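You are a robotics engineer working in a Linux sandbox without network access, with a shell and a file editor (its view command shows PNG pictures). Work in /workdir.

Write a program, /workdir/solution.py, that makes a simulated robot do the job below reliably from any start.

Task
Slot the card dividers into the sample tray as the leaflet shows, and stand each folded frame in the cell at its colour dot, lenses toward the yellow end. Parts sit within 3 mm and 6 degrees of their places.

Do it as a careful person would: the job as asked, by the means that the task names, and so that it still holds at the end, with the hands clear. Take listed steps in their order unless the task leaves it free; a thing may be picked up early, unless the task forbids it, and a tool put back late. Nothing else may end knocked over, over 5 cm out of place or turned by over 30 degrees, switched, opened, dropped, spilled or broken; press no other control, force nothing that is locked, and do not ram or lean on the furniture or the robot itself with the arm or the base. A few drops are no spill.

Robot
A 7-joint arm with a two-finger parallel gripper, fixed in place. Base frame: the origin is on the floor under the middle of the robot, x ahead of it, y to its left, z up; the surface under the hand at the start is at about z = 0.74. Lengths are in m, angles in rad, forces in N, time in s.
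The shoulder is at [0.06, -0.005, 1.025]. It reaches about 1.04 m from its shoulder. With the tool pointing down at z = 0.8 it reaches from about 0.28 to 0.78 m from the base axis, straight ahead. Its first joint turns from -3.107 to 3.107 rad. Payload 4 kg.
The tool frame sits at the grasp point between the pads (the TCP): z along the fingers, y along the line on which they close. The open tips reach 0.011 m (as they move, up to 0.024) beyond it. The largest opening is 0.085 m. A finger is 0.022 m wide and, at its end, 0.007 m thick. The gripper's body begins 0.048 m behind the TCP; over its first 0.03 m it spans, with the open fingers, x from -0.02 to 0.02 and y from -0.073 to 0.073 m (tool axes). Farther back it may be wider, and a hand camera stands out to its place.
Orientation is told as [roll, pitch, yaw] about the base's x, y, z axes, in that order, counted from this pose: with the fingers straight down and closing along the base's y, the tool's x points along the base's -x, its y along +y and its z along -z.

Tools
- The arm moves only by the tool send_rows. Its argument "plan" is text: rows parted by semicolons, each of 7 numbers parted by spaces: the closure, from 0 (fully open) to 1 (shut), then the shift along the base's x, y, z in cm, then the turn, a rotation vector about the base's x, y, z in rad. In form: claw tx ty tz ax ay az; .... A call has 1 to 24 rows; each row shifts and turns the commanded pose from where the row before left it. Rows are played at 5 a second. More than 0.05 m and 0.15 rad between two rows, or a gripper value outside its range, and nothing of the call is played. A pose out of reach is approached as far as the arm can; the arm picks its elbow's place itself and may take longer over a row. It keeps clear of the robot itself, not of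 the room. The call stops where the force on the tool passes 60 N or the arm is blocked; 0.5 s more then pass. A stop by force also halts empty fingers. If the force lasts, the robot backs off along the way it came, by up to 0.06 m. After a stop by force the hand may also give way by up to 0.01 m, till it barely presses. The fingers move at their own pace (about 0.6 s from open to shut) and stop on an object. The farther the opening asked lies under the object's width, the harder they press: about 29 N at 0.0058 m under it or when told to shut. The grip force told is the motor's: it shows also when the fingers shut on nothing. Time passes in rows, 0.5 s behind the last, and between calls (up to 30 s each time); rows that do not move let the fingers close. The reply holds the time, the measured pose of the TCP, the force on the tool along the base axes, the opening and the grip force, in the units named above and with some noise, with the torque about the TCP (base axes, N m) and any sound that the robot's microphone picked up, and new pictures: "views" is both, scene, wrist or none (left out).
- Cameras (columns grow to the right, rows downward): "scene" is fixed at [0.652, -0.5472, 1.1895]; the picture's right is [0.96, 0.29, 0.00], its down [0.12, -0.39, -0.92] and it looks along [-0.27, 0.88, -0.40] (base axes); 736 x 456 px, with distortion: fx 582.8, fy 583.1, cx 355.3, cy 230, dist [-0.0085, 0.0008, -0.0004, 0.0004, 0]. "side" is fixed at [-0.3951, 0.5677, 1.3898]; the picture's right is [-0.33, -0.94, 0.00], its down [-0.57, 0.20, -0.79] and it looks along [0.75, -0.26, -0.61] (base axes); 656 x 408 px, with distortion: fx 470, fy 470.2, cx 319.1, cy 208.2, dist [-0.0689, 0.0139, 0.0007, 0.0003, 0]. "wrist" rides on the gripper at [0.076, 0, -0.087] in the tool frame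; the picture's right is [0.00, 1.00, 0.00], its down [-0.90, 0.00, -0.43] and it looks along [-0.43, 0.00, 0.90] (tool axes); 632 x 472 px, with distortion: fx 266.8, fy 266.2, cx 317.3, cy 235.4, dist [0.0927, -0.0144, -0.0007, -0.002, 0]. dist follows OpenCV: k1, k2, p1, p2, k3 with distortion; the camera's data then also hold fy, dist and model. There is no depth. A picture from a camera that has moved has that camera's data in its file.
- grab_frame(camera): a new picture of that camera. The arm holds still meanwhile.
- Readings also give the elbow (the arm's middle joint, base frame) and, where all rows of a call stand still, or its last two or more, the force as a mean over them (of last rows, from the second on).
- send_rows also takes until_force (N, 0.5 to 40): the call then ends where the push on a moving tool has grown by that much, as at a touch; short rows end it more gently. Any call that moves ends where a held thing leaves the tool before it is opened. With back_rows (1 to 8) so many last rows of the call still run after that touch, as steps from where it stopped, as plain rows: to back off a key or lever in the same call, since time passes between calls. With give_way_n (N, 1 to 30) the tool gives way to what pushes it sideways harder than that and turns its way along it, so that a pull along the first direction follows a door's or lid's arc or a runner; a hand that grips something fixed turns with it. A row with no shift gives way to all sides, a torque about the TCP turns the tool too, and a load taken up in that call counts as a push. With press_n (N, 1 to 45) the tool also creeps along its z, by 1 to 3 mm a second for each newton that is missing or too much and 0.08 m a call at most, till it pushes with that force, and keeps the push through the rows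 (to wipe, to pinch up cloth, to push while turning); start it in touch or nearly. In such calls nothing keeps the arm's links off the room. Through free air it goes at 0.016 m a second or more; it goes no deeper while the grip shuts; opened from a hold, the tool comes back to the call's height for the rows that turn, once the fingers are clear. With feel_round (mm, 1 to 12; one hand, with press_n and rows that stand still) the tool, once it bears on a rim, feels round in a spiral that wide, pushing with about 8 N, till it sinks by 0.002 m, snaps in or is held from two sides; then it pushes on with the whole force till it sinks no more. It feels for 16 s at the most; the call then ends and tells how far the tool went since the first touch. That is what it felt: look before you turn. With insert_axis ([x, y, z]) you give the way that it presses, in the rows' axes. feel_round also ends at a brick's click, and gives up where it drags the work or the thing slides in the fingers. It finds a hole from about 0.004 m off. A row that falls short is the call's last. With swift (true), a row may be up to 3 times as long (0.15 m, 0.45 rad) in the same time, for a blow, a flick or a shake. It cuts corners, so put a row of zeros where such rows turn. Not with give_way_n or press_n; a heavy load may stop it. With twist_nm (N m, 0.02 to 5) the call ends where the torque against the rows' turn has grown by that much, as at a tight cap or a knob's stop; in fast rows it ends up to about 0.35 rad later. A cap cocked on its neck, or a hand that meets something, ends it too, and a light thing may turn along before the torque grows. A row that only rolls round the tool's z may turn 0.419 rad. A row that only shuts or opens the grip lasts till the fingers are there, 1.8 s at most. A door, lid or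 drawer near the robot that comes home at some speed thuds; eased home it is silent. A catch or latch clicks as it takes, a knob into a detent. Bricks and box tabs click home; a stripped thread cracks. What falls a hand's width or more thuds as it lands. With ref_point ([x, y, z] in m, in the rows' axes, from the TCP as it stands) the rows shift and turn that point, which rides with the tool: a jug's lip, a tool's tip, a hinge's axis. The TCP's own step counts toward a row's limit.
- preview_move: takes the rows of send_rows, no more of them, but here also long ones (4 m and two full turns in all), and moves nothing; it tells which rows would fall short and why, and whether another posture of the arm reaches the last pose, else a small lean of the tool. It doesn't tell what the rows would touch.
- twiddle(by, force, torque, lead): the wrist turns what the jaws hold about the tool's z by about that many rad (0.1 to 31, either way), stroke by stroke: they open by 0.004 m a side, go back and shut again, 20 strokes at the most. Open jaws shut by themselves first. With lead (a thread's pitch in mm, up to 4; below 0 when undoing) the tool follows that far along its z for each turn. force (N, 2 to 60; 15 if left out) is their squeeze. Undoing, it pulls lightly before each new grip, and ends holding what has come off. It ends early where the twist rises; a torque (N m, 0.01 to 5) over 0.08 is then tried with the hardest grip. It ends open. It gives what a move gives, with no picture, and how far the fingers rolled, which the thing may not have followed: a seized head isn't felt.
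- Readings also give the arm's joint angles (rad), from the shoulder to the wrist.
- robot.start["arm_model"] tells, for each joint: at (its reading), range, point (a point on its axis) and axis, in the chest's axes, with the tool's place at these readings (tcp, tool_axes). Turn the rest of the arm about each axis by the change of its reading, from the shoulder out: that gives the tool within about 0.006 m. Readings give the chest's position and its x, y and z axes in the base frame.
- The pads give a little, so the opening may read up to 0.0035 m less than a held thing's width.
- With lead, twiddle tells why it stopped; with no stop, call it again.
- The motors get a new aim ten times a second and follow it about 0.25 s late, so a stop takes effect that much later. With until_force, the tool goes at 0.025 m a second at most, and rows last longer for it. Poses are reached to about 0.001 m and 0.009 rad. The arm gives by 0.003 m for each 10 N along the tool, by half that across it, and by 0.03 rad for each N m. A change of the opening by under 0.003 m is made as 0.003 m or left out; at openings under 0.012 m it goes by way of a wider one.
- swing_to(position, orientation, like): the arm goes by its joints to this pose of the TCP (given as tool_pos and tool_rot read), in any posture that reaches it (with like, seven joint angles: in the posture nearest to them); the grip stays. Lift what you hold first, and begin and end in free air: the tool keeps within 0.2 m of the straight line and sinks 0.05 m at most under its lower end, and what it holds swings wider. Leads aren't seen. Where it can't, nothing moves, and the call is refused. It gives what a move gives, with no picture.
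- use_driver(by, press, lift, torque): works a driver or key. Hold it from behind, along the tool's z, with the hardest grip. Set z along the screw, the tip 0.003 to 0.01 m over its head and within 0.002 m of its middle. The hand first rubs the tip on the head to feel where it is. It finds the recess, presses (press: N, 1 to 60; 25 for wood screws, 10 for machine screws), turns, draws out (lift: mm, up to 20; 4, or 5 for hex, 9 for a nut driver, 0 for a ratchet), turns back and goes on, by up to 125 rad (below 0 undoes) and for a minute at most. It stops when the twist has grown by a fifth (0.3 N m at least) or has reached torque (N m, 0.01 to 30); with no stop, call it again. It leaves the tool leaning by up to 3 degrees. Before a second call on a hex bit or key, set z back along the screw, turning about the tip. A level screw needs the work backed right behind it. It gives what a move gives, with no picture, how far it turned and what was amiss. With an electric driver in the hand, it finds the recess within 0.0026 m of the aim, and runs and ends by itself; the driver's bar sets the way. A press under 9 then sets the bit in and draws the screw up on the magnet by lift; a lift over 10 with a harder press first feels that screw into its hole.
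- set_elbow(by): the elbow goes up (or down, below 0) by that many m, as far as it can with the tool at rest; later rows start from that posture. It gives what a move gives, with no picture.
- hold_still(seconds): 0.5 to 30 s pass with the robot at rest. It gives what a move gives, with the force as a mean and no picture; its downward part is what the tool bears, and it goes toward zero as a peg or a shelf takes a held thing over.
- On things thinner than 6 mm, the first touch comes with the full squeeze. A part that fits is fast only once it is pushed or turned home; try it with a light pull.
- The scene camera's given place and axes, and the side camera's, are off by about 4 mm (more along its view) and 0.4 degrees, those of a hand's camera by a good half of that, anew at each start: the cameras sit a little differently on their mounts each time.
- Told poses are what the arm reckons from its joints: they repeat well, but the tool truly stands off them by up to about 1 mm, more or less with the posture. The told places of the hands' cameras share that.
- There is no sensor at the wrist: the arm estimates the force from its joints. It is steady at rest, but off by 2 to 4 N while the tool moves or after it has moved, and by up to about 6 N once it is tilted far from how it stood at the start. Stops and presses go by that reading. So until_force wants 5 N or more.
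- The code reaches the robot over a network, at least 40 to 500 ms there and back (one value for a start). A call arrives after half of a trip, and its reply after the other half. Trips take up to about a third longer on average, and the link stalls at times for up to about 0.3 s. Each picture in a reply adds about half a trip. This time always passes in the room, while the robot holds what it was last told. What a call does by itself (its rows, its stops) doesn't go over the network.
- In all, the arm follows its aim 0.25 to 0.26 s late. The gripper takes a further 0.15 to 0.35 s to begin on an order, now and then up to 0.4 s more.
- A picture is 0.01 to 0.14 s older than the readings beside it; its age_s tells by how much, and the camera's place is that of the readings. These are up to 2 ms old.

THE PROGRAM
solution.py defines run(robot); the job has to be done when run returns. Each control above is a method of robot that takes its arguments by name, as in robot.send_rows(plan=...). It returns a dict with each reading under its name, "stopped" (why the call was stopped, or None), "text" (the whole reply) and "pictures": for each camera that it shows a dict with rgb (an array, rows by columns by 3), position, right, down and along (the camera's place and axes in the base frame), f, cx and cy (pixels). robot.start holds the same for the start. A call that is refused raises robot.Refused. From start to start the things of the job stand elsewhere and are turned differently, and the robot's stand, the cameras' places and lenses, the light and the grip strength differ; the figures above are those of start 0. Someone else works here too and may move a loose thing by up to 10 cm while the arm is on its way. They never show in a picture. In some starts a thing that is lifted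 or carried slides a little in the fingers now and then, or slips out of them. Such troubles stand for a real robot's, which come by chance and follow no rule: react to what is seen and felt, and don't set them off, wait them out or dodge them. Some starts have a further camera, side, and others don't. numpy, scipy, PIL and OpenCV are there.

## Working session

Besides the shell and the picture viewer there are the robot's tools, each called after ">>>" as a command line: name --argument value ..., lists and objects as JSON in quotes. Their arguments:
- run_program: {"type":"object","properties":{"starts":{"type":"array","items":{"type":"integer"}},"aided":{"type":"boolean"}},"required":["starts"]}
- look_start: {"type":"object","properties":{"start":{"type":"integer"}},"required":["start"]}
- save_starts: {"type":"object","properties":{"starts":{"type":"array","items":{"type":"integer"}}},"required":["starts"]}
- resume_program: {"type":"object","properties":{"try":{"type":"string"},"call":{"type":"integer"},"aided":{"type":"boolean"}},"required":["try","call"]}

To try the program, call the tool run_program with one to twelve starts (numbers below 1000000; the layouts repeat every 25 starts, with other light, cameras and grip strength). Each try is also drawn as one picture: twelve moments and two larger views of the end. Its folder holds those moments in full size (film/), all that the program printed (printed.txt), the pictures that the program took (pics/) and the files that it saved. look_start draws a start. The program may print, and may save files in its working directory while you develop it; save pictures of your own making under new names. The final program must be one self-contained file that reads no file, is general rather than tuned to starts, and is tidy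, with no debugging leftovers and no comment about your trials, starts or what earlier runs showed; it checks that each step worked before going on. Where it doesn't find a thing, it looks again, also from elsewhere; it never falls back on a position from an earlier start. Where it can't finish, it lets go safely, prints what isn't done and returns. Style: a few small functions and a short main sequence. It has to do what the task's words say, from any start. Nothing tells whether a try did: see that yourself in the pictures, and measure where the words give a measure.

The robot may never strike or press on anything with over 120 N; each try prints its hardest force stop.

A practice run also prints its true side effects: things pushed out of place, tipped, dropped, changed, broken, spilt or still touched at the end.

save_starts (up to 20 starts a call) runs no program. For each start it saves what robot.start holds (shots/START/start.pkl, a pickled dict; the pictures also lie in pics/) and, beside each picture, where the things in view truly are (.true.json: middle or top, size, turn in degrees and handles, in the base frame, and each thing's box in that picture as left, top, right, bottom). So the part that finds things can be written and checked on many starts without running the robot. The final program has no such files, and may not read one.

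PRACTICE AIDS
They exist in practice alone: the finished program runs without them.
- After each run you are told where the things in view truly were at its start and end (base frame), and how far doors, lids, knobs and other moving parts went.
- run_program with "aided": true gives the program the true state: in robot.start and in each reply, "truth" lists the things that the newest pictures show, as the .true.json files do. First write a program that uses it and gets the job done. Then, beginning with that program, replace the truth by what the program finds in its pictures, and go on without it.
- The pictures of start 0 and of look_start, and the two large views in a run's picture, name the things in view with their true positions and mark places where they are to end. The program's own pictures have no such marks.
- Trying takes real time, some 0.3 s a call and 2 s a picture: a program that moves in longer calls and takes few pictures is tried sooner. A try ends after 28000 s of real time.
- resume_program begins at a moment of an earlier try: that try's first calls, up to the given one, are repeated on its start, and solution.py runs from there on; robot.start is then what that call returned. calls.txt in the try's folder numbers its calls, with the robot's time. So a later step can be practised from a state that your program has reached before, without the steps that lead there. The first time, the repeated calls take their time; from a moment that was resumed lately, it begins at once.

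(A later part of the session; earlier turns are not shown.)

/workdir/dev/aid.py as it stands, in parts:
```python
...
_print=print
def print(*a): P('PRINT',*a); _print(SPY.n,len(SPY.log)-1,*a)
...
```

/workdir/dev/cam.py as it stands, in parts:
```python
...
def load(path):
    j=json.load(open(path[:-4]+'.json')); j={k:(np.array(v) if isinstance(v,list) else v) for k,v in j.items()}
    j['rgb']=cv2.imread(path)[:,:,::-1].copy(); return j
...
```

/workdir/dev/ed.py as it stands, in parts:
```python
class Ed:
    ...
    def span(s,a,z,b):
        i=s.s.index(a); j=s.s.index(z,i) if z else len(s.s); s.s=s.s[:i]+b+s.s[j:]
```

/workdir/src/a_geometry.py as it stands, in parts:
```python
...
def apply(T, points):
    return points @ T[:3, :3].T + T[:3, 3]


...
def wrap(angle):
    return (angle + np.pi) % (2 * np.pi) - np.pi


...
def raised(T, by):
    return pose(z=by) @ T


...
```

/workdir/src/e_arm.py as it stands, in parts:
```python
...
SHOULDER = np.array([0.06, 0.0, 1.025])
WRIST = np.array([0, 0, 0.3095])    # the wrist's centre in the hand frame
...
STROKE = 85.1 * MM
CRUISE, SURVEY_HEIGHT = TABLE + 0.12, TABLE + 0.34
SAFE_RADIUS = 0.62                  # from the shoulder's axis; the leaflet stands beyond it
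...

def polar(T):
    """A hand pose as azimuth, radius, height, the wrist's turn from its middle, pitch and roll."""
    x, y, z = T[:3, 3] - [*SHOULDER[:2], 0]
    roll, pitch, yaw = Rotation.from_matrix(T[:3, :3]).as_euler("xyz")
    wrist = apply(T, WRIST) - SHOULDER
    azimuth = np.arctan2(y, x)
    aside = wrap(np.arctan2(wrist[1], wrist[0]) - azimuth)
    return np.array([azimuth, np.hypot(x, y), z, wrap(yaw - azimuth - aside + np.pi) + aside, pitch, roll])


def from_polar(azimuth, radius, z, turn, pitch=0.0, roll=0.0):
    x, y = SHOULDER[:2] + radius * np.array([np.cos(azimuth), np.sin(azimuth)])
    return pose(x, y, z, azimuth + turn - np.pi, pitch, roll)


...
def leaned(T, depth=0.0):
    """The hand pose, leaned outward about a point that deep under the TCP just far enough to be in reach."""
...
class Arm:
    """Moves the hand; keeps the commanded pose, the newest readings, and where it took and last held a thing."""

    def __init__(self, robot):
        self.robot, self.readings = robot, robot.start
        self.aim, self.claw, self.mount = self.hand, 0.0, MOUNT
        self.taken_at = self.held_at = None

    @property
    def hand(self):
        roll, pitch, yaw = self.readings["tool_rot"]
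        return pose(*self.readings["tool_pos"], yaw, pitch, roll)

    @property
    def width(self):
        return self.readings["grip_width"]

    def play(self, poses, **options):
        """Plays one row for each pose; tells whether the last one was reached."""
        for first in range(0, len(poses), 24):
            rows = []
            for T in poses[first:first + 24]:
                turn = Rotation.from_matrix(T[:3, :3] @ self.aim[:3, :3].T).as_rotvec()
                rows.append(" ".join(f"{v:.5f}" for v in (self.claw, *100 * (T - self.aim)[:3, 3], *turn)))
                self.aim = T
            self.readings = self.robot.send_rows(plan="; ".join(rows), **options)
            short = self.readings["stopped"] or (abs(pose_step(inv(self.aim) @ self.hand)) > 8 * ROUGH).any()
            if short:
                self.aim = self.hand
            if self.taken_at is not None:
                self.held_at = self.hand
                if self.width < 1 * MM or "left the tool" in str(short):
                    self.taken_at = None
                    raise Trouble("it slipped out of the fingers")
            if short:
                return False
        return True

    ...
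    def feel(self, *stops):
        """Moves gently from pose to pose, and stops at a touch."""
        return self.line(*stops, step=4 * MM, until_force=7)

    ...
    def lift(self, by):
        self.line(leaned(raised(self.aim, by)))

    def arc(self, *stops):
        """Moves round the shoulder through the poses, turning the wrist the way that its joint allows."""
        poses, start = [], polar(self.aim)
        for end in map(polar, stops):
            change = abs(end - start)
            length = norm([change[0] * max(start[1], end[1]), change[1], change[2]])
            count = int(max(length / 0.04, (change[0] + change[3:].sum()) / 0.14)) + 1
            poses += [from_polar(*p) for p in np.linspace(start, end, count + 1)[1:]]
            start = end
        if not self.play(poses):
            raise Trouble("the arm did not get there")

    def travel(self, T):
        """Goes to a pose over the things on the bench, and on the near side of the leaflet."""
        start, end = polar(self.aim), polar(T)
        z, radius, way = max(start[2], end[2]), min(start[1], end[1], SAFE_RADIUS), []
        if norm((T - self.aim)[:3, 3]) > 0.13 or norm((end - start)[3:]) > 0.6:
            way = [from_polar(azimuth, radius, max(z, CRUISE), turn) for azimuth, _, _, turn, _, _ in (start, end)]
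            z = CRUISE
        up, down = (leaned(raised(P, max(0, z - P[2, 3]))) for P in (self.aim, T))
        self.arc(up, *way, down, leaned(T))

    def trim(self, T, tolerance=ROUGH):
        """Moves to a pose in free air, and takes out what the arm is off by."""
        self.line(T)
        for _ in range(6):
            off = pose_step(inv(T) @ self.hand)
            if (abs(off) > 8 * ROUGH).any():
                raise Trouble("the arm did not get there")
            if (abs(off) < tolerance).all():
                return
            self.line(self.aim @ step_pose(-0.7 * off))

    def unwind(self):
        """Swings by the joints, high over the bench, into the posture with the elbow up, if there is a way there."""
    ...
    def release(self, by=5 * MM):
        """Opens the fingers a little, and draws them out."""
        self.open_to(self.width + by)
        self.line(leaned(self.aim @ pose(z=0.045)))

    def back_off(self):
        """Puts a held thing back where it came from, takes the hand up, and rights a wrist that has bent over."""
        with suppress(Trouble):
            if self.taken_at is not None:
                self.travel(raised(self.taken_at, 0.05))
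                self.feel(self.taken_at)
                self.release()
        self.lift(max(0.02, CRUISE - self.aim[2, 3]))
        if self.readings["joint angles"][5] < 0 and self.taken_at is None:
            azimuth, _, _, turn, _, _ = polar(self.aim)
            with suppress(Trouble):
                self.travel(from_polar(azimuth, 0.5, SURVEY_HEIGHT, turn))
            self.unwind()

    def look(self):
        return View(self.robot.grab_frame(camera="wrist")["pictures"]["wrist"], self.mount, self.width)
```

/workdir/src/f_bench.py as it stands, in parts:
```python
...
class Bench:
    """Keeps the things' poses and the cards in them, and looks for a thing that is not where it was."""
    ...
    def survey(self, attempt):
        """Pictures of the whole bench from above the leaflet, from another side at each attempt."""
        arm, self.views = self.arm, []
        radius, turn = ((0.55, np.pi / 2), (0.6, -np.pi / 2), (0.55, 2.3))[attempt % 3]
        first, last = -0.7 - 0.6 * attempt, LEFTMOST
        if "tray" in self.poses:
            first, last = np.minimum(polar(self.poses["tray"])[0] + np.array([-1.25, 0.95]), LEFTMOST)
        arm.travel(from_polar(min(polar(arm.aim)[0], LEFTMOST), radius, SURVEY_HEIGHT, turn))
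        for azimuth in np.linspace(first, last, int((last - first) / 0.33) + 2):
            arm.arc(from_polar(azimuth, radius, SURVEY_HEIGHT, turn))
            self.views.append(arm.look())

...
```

```bash
cd /workdir && python3 - <<'E'
import pickle,numpy as np,glob
L=pickle.load(open('/workdir/runs/051_start244/log.pkl','rb'))
for n,tag,r in L['moves']:
    if 332<=n<=372: print(n,tag[-26:],np.round(r['tool_pos'],2),np.round(r['tool_rot'],2),np.round(r['joint angles'],2))
# how near do the joints come to their limits in all logged runs
for run in sorted(glob.glob('/workdir/runs/0[45]*')):
    try: L=pickle.load(open(run+'/log.pkl','rb'))
    except Exception: continue
    J=np.array([r['joint angles'] for n,t,r in L['moves']])
    if len(J)>100 and (abs(J[:,6]).max()>2.9 or abs(J[:,2]).max()>1.0): print(run[-12:],'j3 %.2f %.2f j5 %.2f j6 %.2f %.2f j7 %.2f %.2f'%(J[3:,2].min(),J[3:,2].max(),abs(J[3:,4]).max(),J[:,5].min(),J[:,5].max(),J[3:,6].min(),J[3:,6].max()),[t[-20:] for n,t,r in L['moves'] if abs(r['joint angles'][6])>3.0][:2])
E
```

```text
333 take/pinch/open_to [0.72 0.28 0.84] [ 0.    0.13 -2.55] [ 0.5   1.09  0.38  0.74 -0.39  1.23  0.36]
334 take/pinch/travel [0.77 0.25 0.82] [ 0.    0.13 -2.54] [ 0.38  1.26  0.37  0.43 -0.39  1.36  0.37]
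335 take/pinch/trim [0.77 0.25 0.82] [ 0.    0.14 -2.54] [ 0.38  1.26  0.37  0.43 -0.39  1.35  0.37]
336 take/pinch/trim [0.77 0.25 0.82] [-0.    0.13 -2.55] [ 0.38  1.26  0.36  0.41 -0.4   1.37  0.36]
337 take/pinch/touch/feel [0.77 0.25 0.79] [-0.    0.13 -2.55] [ 0.38  1.3   0.36  0.4  -0.4   1.34  0.36]
338 take/pinch/touch [0.77 0.25 0.79] [-0.    0.13 -2.55] [ 0.38  1.31  0.36  0.4  -0.4   1.33  0.36]
339 take/pinch/grip/open_to [0.77 0.25 0.79] [-0.    0.13 -2.55] [ 0.38  1.31  0.36  0.4  -0.4   1.33  0.36]
340 take/pinch/lift [0.77 0.25 0.85] [ 0.    0.17 -2.55] [ 0.39  1.21  0.35  0.45 -0.38  1.35  0.36]
342 stage/travel [0.28 0.63 0.84] [ 0.03  0.13 -1.89] [ 1.38  0.92  0.29  1.09 -0.25  1.02  0.15]
344 stage/set_down/trim [0.28 0.63 0.83] [ 0.02  0.11 -1.89] [ 1.37  0.96  0.28  1.06 -0.25  1.05  0.14]
345 stage/set_down/trim [0.27 0.63 0.83] [ 0.03  0.1  -1.88] [ 1.38  0.96  0.29  1.05 -0.24  1.05  0.14]
346 stage/set_down/trim [0.27 0.63 0.83] [ 0.03  0.11 -1.89] [ 1.38  0.96  0.29  1.05 -0.24  1.05  0.14]
347 stage/set_down/touch/feel [0.27 0.63 0.8 ] [ 0.03  0.11 -1.89] [ 1.37  0.99  0.27  1.08 -0.25  0.99  0.15]
348 stage/set_down/touch [0.27 0.63 0.8 ] [ 0.03  0.12 -1.89] [ 1.37  0.99  0.27  1.09 -0.25  0.97  0.15]
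349 e/set_down/release/open_to [0.27 0.63 0.8 ] [ 0.03  0.12 -1.89] [ 1.37  0.99  0.27  1.09 -0.25  0.97  0.15]
350 stage/set_down/release [0.27 0.62 0.84] [ 0.03  0.11 -1.89] [ 1.38  0.93  0.28  1.07 -0.23  1.06  0.13]
351 take/travel [0.21 0.62 0.86] [ 0.   -0.01 -1.9 ] [ 1.43  0.95  0.26  0.96 -0.22  1.26  0.04]
353 take/pinch/open_to [0.21 0.62 0.86] [ 0.   -0.01 -1.9 ] [ 1.43  0.95  0.26  0.96 -0.22  1.26  0.04]
354 take/pinch/travel [0.28 0.63 0.83] [ 0.   -0.01 -1.9 ] [ 1.32  1.06  0.25  0.83 -0.22  1.29  0.11]
355 take/pinch/trim [0.28 0.63 0.83] [ 0.   -0.01 -1.9 ] [ 1.32  1.06  0.25  0.83 -0.22  1.28  0.11]
356 take/pinch/trim [0.28 0.63 0.83] [-0.    0.   -1.89] [ 1.32  1.05  0.24  0.84 -0.22  1.27  0.12]
357 take/pinch/touch/feel [0.28 0.63 0.8 ] [-0.    0.   -1.89] [ 1.33  1.08  0.26  0.87 -0.25  1.22  0.13]
358 take/pinch/touch [0.28 0.63 0.8 ] [-0.    0.   -1.89] [ 1.33  1.08  0.26  0.87 -0.25  1.21  0.13]
359 take/pinch/grip/open_to [0.28 0.63 0.8 ] [-0.    0.   -1.89] [ 1.33  1.08  0.26  0.87 -0.25  1.21  0.13]
360 take/pinch/lift [0.28 0.63 0.86] [-0.    0.   -1.89] [ 1.32  1.02  0.26  0.8  -0.23  1.34  0.12]
362 carry/carry/visit/travel [0.51 0.42 0.86] [-0.   -0.01  0.05] [ 0.67  0.9  -0.19  1.07  0.17  1.18  2.34]
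363 carry/carry/visit/travel [0.59 0.38 0.86] [ 0.01 -0.01 -1.85] [ 0.7   1.    0.23  0.86 -0.19  1.31  0.77]
364 carry/carry/visit/travel [0.63 0.4  0.86] [ 0.02 -0.02  1.16] [ 0.76  1.18  0.7   0.53 -0.66  1.54 -2.41]
365 carry/carry/visit/travel [0.64 0.41 0.83] [ 0.02 -0.    0.61] [ 0.75  1.23  0.74  0.5  -0.71  1.53 -2.96]
367 carry/carry/set_down/trim [0.64 0.41 0.82] [ 0.02 -0.02  0.6 ] [ 0.79  1.23  0.79  0.58 -0.76  1.47 -2.92]
368 /carry/set_down/touch/feel [0.64 0.41 0.79] [ 0.02 -0.02  0.6 ] [ 0.79  1.26  0.78  0.62 -0.76  1.41 -2.91]
369 carry/carry/set_down/touch [0.64 0.41 0.79] [ 0.02 -0.02  0.6 ] [ 0.79  1.26  0.78  0.6  -0.76  1.42 -2.91]
370 y/set_down/release/open_to [0.64 0.41 0.79] [ 0.02 -0.03  0.6 ] [ 0.8   1.25  0.78  0.63 -0.76  1.4  -2.9 ]
371 rry/carry/set_down/release [0.63 0.41 0.83] [ 0.02 -0.03  0.6 ] [ 0.79  1.21  0.78  0.59 -0.74  1.47 -2.92]
372 _home/is_home/visit/travel [0.56 0.36 0.86] [-0.   -0.    0.06] [ 1.11  1.39  1.78  1.1  -1.5   1.83 -3.06]
040_start119 j3 -0.42 1.24 j5 0.92 j6 -0.71 1.64 j7 -2.83 2.63 []
041_start110 j3 -0.55 1.01 j5 0.80 j6 0.31 1.65 j7 -1.26 1.76 []
041_start119 j3 -2.07 0.59 j5 2.32 j6 -2.05 1.64 j7 -1.48 3.07 ['recover/find/travel', 'back_off/lift']
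042_start119 j3 -0.51 0.95 j5 0.83 j6 0.56 1.65 j7 -2.80 2.96 []
042_start200 j3 -0.26 1.16 j5 0.99 j6 0.39 1.64 j7 -2.12 1.72 []
042_start201 j3 -0.18 1.20 j5 1.05 j6 0.58 1.66 j7 -2.81 2.64 []
042_start203 j3 -0.28 1.13 j5 1.00 j6 0.58 1.64 j7 -2.80 2.59 []
042_start206 j3 -0.35 1.17 j5 1.00 j6 0.43 1.64 j7 -2.17 2.35 []
044_start202 j3 -0.41 0.72 j5 0.72 j6 0.66 1.74 j7 -2.38 1.64 []
044_start204 j3 -0.15 1.02 j5 0.89 j6 0.46 1.65 j7 -1.24 1.74 []
044_start205 j3 -0.63 1.04 j5 0.94 j6 0.55 1.64 j7 -2.29 2.52 []
044_start207 j3 -0.38 1.01 j5 0.89 j6 0.37 1.64 j7 -2.33 1.66 []
044_start209 j3 -0.24 1.18 j5 1.02 j6 0.28 1.65 j7 -2.29 1.71 []
044_start211 j3 -0.38 0.92 j5 0.82 j6 0.13 1.65 j7 -2.41 1.65 []
044_start212 j3 -0.29 1.08 j5 1.00 j6 0.39 1.65 j7 -2.45 3.01 ['take/travel', 'take/pinch/open_to']
045_start208 j3 -0.44 0.95 j5 0.88 j6 0.46 1.72 j7 -2.13 2.81 []
045_start215 j3 -0.12 1.13 j5 1.00 j6 0.39 1.65 j7 -2.46 2.04 []
045_start216 j3 -0.23 1.09 j5 0.92 j6 0.61 1.64 j7 -1.33 1.71 []
045_start217 j3 -0.44 0.95 j5 0.99 j6 0.37 1.66 j7 -2.48 1.86 []
045_start218 j3 -0.30 1.30 j5 1.08 j6 0.45 1.64 j7 -2.68 3.05 ['take/pinch/travel']
045_start222 j3 -0.22 1.09 j5 1.03 j6 0.37 1.64 j7 -2.76 1.72 []
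045_start223 j3 -0.38 0.84 j5 0.90 j6 0.56 1.67 j7 -2.63 2.43 []
046_start210 j3 -0.22 1.33 j5 1.04 j6 0.34 1.71 j7 -1.13 2.22 []
046_start224 j3 -0.25 1.03 j5 0.94 j6 0.38 1.67 j7 -2.59 2.63 []
046_start225 j3 -0.14 1.13 j5 0.97 j6 0.39 1.65 j7 -2.14 1.76 []
048_start226 j3 -0.15 1.21 j5 1.03 j6 0.58 1.64 j7 -2.81 2.62 []
048_start231 j3 -0.14 1.27 j5 1.06 j6 0.47 1.72 j7 -2.15 2.35 []
048_start237 j3 -0.32 1.00 j5 0.91 j6 0.39 1.63 j7 -2.46 3.00 ['take/travel', 'take/pinch/open_to']
049_start235 j3 -0.32 1.10 j5 0.86 j6 0.31 1.63 j7 -1.17 1.93 []
049_start244 j3 -0.58 0.92 j5 0.79 j6 0.49 1.64 j7 -2.80 2.94 []
051_start119 j3 -0.44 0.95 j5 0.81 j6 0.56 1.64 j7 -2.36 3.02 ['y/carry/visit/travel', '/carry/set_down/trim']
051_start244 j3 -0.26 2.04 j5 1.66 j6 0.54 2.07 j7 -3.07 2.95 ['is_home/visit/travel', 'back_off/lift']
```

```bash
cd /workdir/dev && grep -n "arc(\|polar(" ../src/*.py | grep -v "^../src/e_arm" ; python3 - <<'E'
from ed import Ed
with Ed('src/e_arm.py') as r:
    r.span("def polar(T):","def from_polar(",'''def polar(T, near=0.0):
    """A hand pose as azimuth, radius, height, the wrist's turn (within half a turn of near), pitch and roll."""
    x, y, z = T[:3, 3] - [*SHOULDER[:2], 0]
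    roll, pitch, yaw = Rotation.from_matrix(T[:3, :3]).as_euler("xyz")
    wrist = apply(T, WRIST) - SHOULDER
    azimuth = np.arctan2(y, x)
    middle = near + wrap(np.arctan2(wrist[1], wrist[0]) - azimuth)
    return np.array([azimuth, np.hypot(x, y), z, middle + wrap(yaw - azimuth + np.pi - middle), pitch, roll])


''')
    r('''    def play(self, poses, **options):''','''    @property
    def stance(self):
        """The commanded pose in polar form; the last joint tells which way round the wrist has gone."""
        return polar(self.aim, np.clip(self.readings["joint angles"][6], -1, 1))

    def play(self, poses, **options):''')
    r('''        """Moves round the shoulder through the poses, turning the wrist the way that its joint allows."""
        poses, start = [], polar(self.aim)
        for end in map(polar, stops):
''','''        """Moves round the shoulder through poses in polar form, so the wrist turns the way that its joint allows."""
        poses, start = [], self.stance
        for end in map(np.array, stops):
''')
    r.span("        start, end = polar(self.aim), polar(T)","    def trim(",'''        start = self.stance
        end = polar(T, np.clip(start[3], -0.1, 0.1))
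        z, radius, way = max(start[2], end[2]), min(start[1], end[1], SAFE_RADIUS), []
        if norm((T - self.aim)[:3, 3]) > 0.13 or norm((end - start)[3:]) > 0.6:
            way = [(p[0], radius, max(z, CRUISE), np.clip(p[3], -3, 3), 0, 0) for p in (start, end)]
            z = CRUISE
        up, down = (polar(leaned(raised(P, max(0, z - p[2]))), p[3]) for P, p in ((self.aim, start), (T, end)))
        self.arc(up, *way, down, polar(leaned(T), end[3]))

''')
    r.span("        \"\"\"Puts a held thing back where","    def look(",'''        """Puts a held thing back where it came from, takes the hand up, and rights an arm that has wound itself up."""
        with suppress(Trouble):
            if self.taken_at is not None:
                self.travel(raised(self.taken_at, 0.05))
                self.feel(self.taken_at)
                self.release()
        self.lift(max(0.02, CRUISE - self.aim[2, 3]))
        joints = self.readings["joint angles"]
        if self.taken_at is None and (joints[5] < 0 or abs(joints[2]) > 1.4 or abs(joints[6]) > 3):
            with suppress(Trouble):
                self.travel(from_polar(self.stance[0], 0.5, SURVEY_HEIGHT, np.clip(self.stance[3], -2, 2)))
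            self.unwind()

''')
with Ed('src/f_bench.py') as r:
    r("arm.arc(from_polar(azimuth, radius, SURVEY_HEIGHT, turn))","arm.arc((azimuth, radius, SURVEY_HEIGHT, turn, 0, 0))")
E
cat > x_wound.py <<'E'

def _run(robot):
    global BENCH_
    arm = Arm(robot); arm.claw = 1 - arm.width / STROKE; BENCH_=Bench(arm)
    _print(arm.stance, arm.readings['joint angles'])
    arm.back_off()
    for n,tag,r in SPY.moves: _print(n,tag,r['tool_pos'],r['tool_rot'],r['joint angles'])
E
cd .. && python3 dev/build.py src/z_main.py dev/aid.py dev/x_wound.py
```

```text
../src/f_bench.py:38:            first, last = np.minimum(polar(self.poses["tray"])[0] + np.array([-1.25, 0.95]), LEFTMOST)
../src/f_bench.py:39:        arm.travel(from_polar(min(polar(arm.aim)[0], LEFTMOST), radius, SURVEY_HEIGHT, turn))
../src/f_bench.py:41:            arm.arc(from_polar(azimuth, radius, SURVEY_HEIGHT, turn))
../src/f_bench.py:110:        azimuth, radius = polar(self.locate("tray"))[:2]
../src/f_bench.py:112:            arm.travel(from_polar(azimuth, min(radius, SAFE_RADIUS), TABLE + 0.2, turn))
../src/f_stray.py:48:            azimuth, radius = polar(guess)[:2]
../src/f_stray.py:49:            for turn in np.array([1.7, 0, -1.7]) * (1 if polar(self.arm.aim)[3] > 0 else -1):
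../src/f_stray.py:52:                self.arm.travel(from_polar(azimuth + aside, out, TABLE + z, turn))
../src/h_frames.py:94:        T = min(places, key=lambda T: effort(raised(T @ inv(held), 0.045)) + abs(polar(T @ inv(held))[3]))
```

>>> resume_program --try "051_start244" --call 372 --aided true

```text
start 244: the program ran to its end; ended at 632 s after 4 calls; force stops 0; side effects: none; picture: runs/052_start244/film.png
truly, at the start (base frame, m): sample tray middle [0.587, 0.464, 0.75], turned -54.0 degrees; long card divider middle [0.433, 0.307, 0.758], turned -38.0 degrees; long card divider middle [0.457, 0.336, 0.758], turned -38.0 degrees; short card divider middle [0.255, 0.672, 0.758], turned 43.0 degrees; short card divider middle [0.28, 0.646, 0.758], turned 43.0 degrees; short card divider middle [0.305, 0.619, 0.758], turned 43.0 degrees; short card divider middle [0.329, 0.593, 0.758], turned 43.0 degrees; short card divider middle [0.354, 0.567, 0.758], turned 43.0 degrees; sample frame middle [0.744, 0.314, 0.761], turned -122.0 degrees; sample frame middle [0.629, 0.189, 0.761], turned 46.0 degrees; sample frame middle [0.892, 0.14, 0.761], turned -24.0 degrees; sample frame middle [0.746, -0.007, 0.761], turned -35.0 degrees; sample frame middle [0.779, 0.247, 0.761], turned 36.0 degrees; sample frame middle [0.68, 0.127, 0.761], turned 67.0 degrees; long divider holder middle [0.445, 0.322, 0.746], turned -38.0 degrees; left temple middle [0.616, 0.197, 0.766], turned to 8.0 degrees (shut 8.0, open 90.0)
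truly, at the end (base frame, m): sample tray middle [0.588, 0.465, 0.75], turned -54.0 degrees; long card divider middle [0.655, 0.511, 0.758], turned 126.0 degrees; long card divider middle [0.535, 0.423, 0.758], turned -54.0 degrees; short card divider middle [0.536, 0.546, 0.758], turned 36.0 degrees; short card divider middle [0.565, 0.507, 0.758], turned 36.0 degrees; short card divider middle [0.595, 0.466, 0.758], turned 36.0 degrees; short card divider middle [0.624, 0.427, 0.758], turned 36.0 degrees; short card divider middle [0.654, 0.387, 0.758], turned 36.0 degrees; sample frame middle [0.516, 0.571, 0.765], turned -144.0 degrees; sample frame middle [0.549, 0.534, 0.765], turned -144.0 degrees; sample frame middle [0.577, 0.49, 0.765], turned -144.0 degrees; sample frame middle [0.604, 0.452, 0.765], turned -139.0 degrees; sample frame middle [0.633, 0.413, 0.765], turned -144.0 degrees; sample frame middle [0.68, 0.127, 0.761], turned 67.0 degrees; long divider holder middle [0.444, 0.321, 0.746], turned -38.0 degrees; right temple middle [0.633, 0.406, 0.77], turned to 0.2 degrees (shut 0.0, open 90.0)
truly, parts that move: left temple turns from 8 (shut) to 90 (open) degrees: 8 at the start, 8 to 8 on the way, 8 at the end; right temple turns from 0 (shut) to 90 (open) degrees: 0 at the start, 0 to 0.3 on the way, 0.2 at the end
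[ 0.62  0.62  0.86 -3.7  -0.   -0.  ] [1.107, 1.393, 1.777, 1.096, -1.501, 1.827, -3.061]
1 back_off/lift [0.5631, 0.3613, 0.8692] [0.0, -0.005, 0.07] [1.107, 1.375, 1.775, 1.089, -1.487, 1.836, -3.058]
2 back_off/travel [0.4658, 0.292, 1.0794] [0.0, -0.003, 1.759] [1.239, 0.679, 1.307, 1.185, -0.661, 1.714, -1.494]
3 back_off/lift [0.4657, 0.292, 1.0792] [0.002, -0.003, 1.758] [1.239, 0.679, 1.307, 1.185, -0.663, 1.714, -1.494]
4 back_off [0.4655, 0.2926, 1.0795] [-0.004, -0.002, -0.949] [0.614, 0.461, -0.017, 1.15, 0.01, 1.532, 1.562]
again [] dots False pics 0 calls 4 time 631.7
```

```bash
cd /workdir && ls && ls src dev && wc -l src/*.py && cat dev/build.py
```

```text
dev
pics
runs
shots
solution.py
src
src_021
src_038
start0
v
dev:
aid.py
ba0.pkl
base.py
build.py
cam.py
cheat.py
check.py
ed.py
ends.py
ev.py
ex1.py
ex2.py
ex3.py
ex4.py
ex5.py
frame_ba.py
gather.py
geo.py
lay.py
lib.py
lm.py
mont.py
sf.py
slips.py
solution_023.py
solution_039.py
solution_047.py
t_bench.py
t_bias.py
t_cal.py
t_cell.py
t_clear.py
t_col.py
t_cue.py
t_drop_last.py
t_e.py
t_end.py
t_ends.py
t_ends2.py
t_ends_set.py
t_fr.py
t_full.py
t_h2.py
t_hunt.py
t_ins.py
t_leaf.py
t_lens.py
t_loose.py
t_loose2.py
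t_ly.py
t_lysp.py
t_mc.py
t_mc1.py
t_mount.py
t_moved.py
t_mv.py
t_notch.py
t_ob.py
t_pin.py
t_pink.py
t_pitch.py
t_pitch2.py
t_plan.py
t_post.py
t_reach.py
t_rib.py
t_room.py
t_spot.py
t_spot2.py
t_stage.py
t_sum.py
t_tin.py
t_top.py
t_tray.py
t_x.py
t_zoom.py
tl.py
tray_ba.py
tray_ba2.py
x_cdrop.py
x_drop.py
x_far.py
x_low.py
x_moved.py
x_press.py
x_res.py
x_right.py
x_scoop.py
x_seat.py
x_stand.py
x_wound.py

src:
a_geometry.py
b_shapes.py
c_fit.py
d_spot.py
e_arm.py
f_bench.py
f_room.py
f_stray.py
g_cards.py
h_frames.py
z_main.py
   79 src/a_geometry.py
  175 src/b_shapes.py
  243 src/c_fit.py
  157 src/d_spot.py
  195 src/e_arm.py
  122 src/f_bench.py
   55 src/f_room.py
  185 src/f_stray.py
  159 src/g_cards.py
  122 src/h_frames.py
   40 src/z_main.py
 1532 total
import sys,glob
parts=sorted(glob.glob('/workdir/src/[a-y]_*.py'))
extra=sys.argv[1:] or ['/workdir/src/z_main.py']
open('/workdir/solution.py','w').write(''.join(open(f).read() for f in parts+extra))
```

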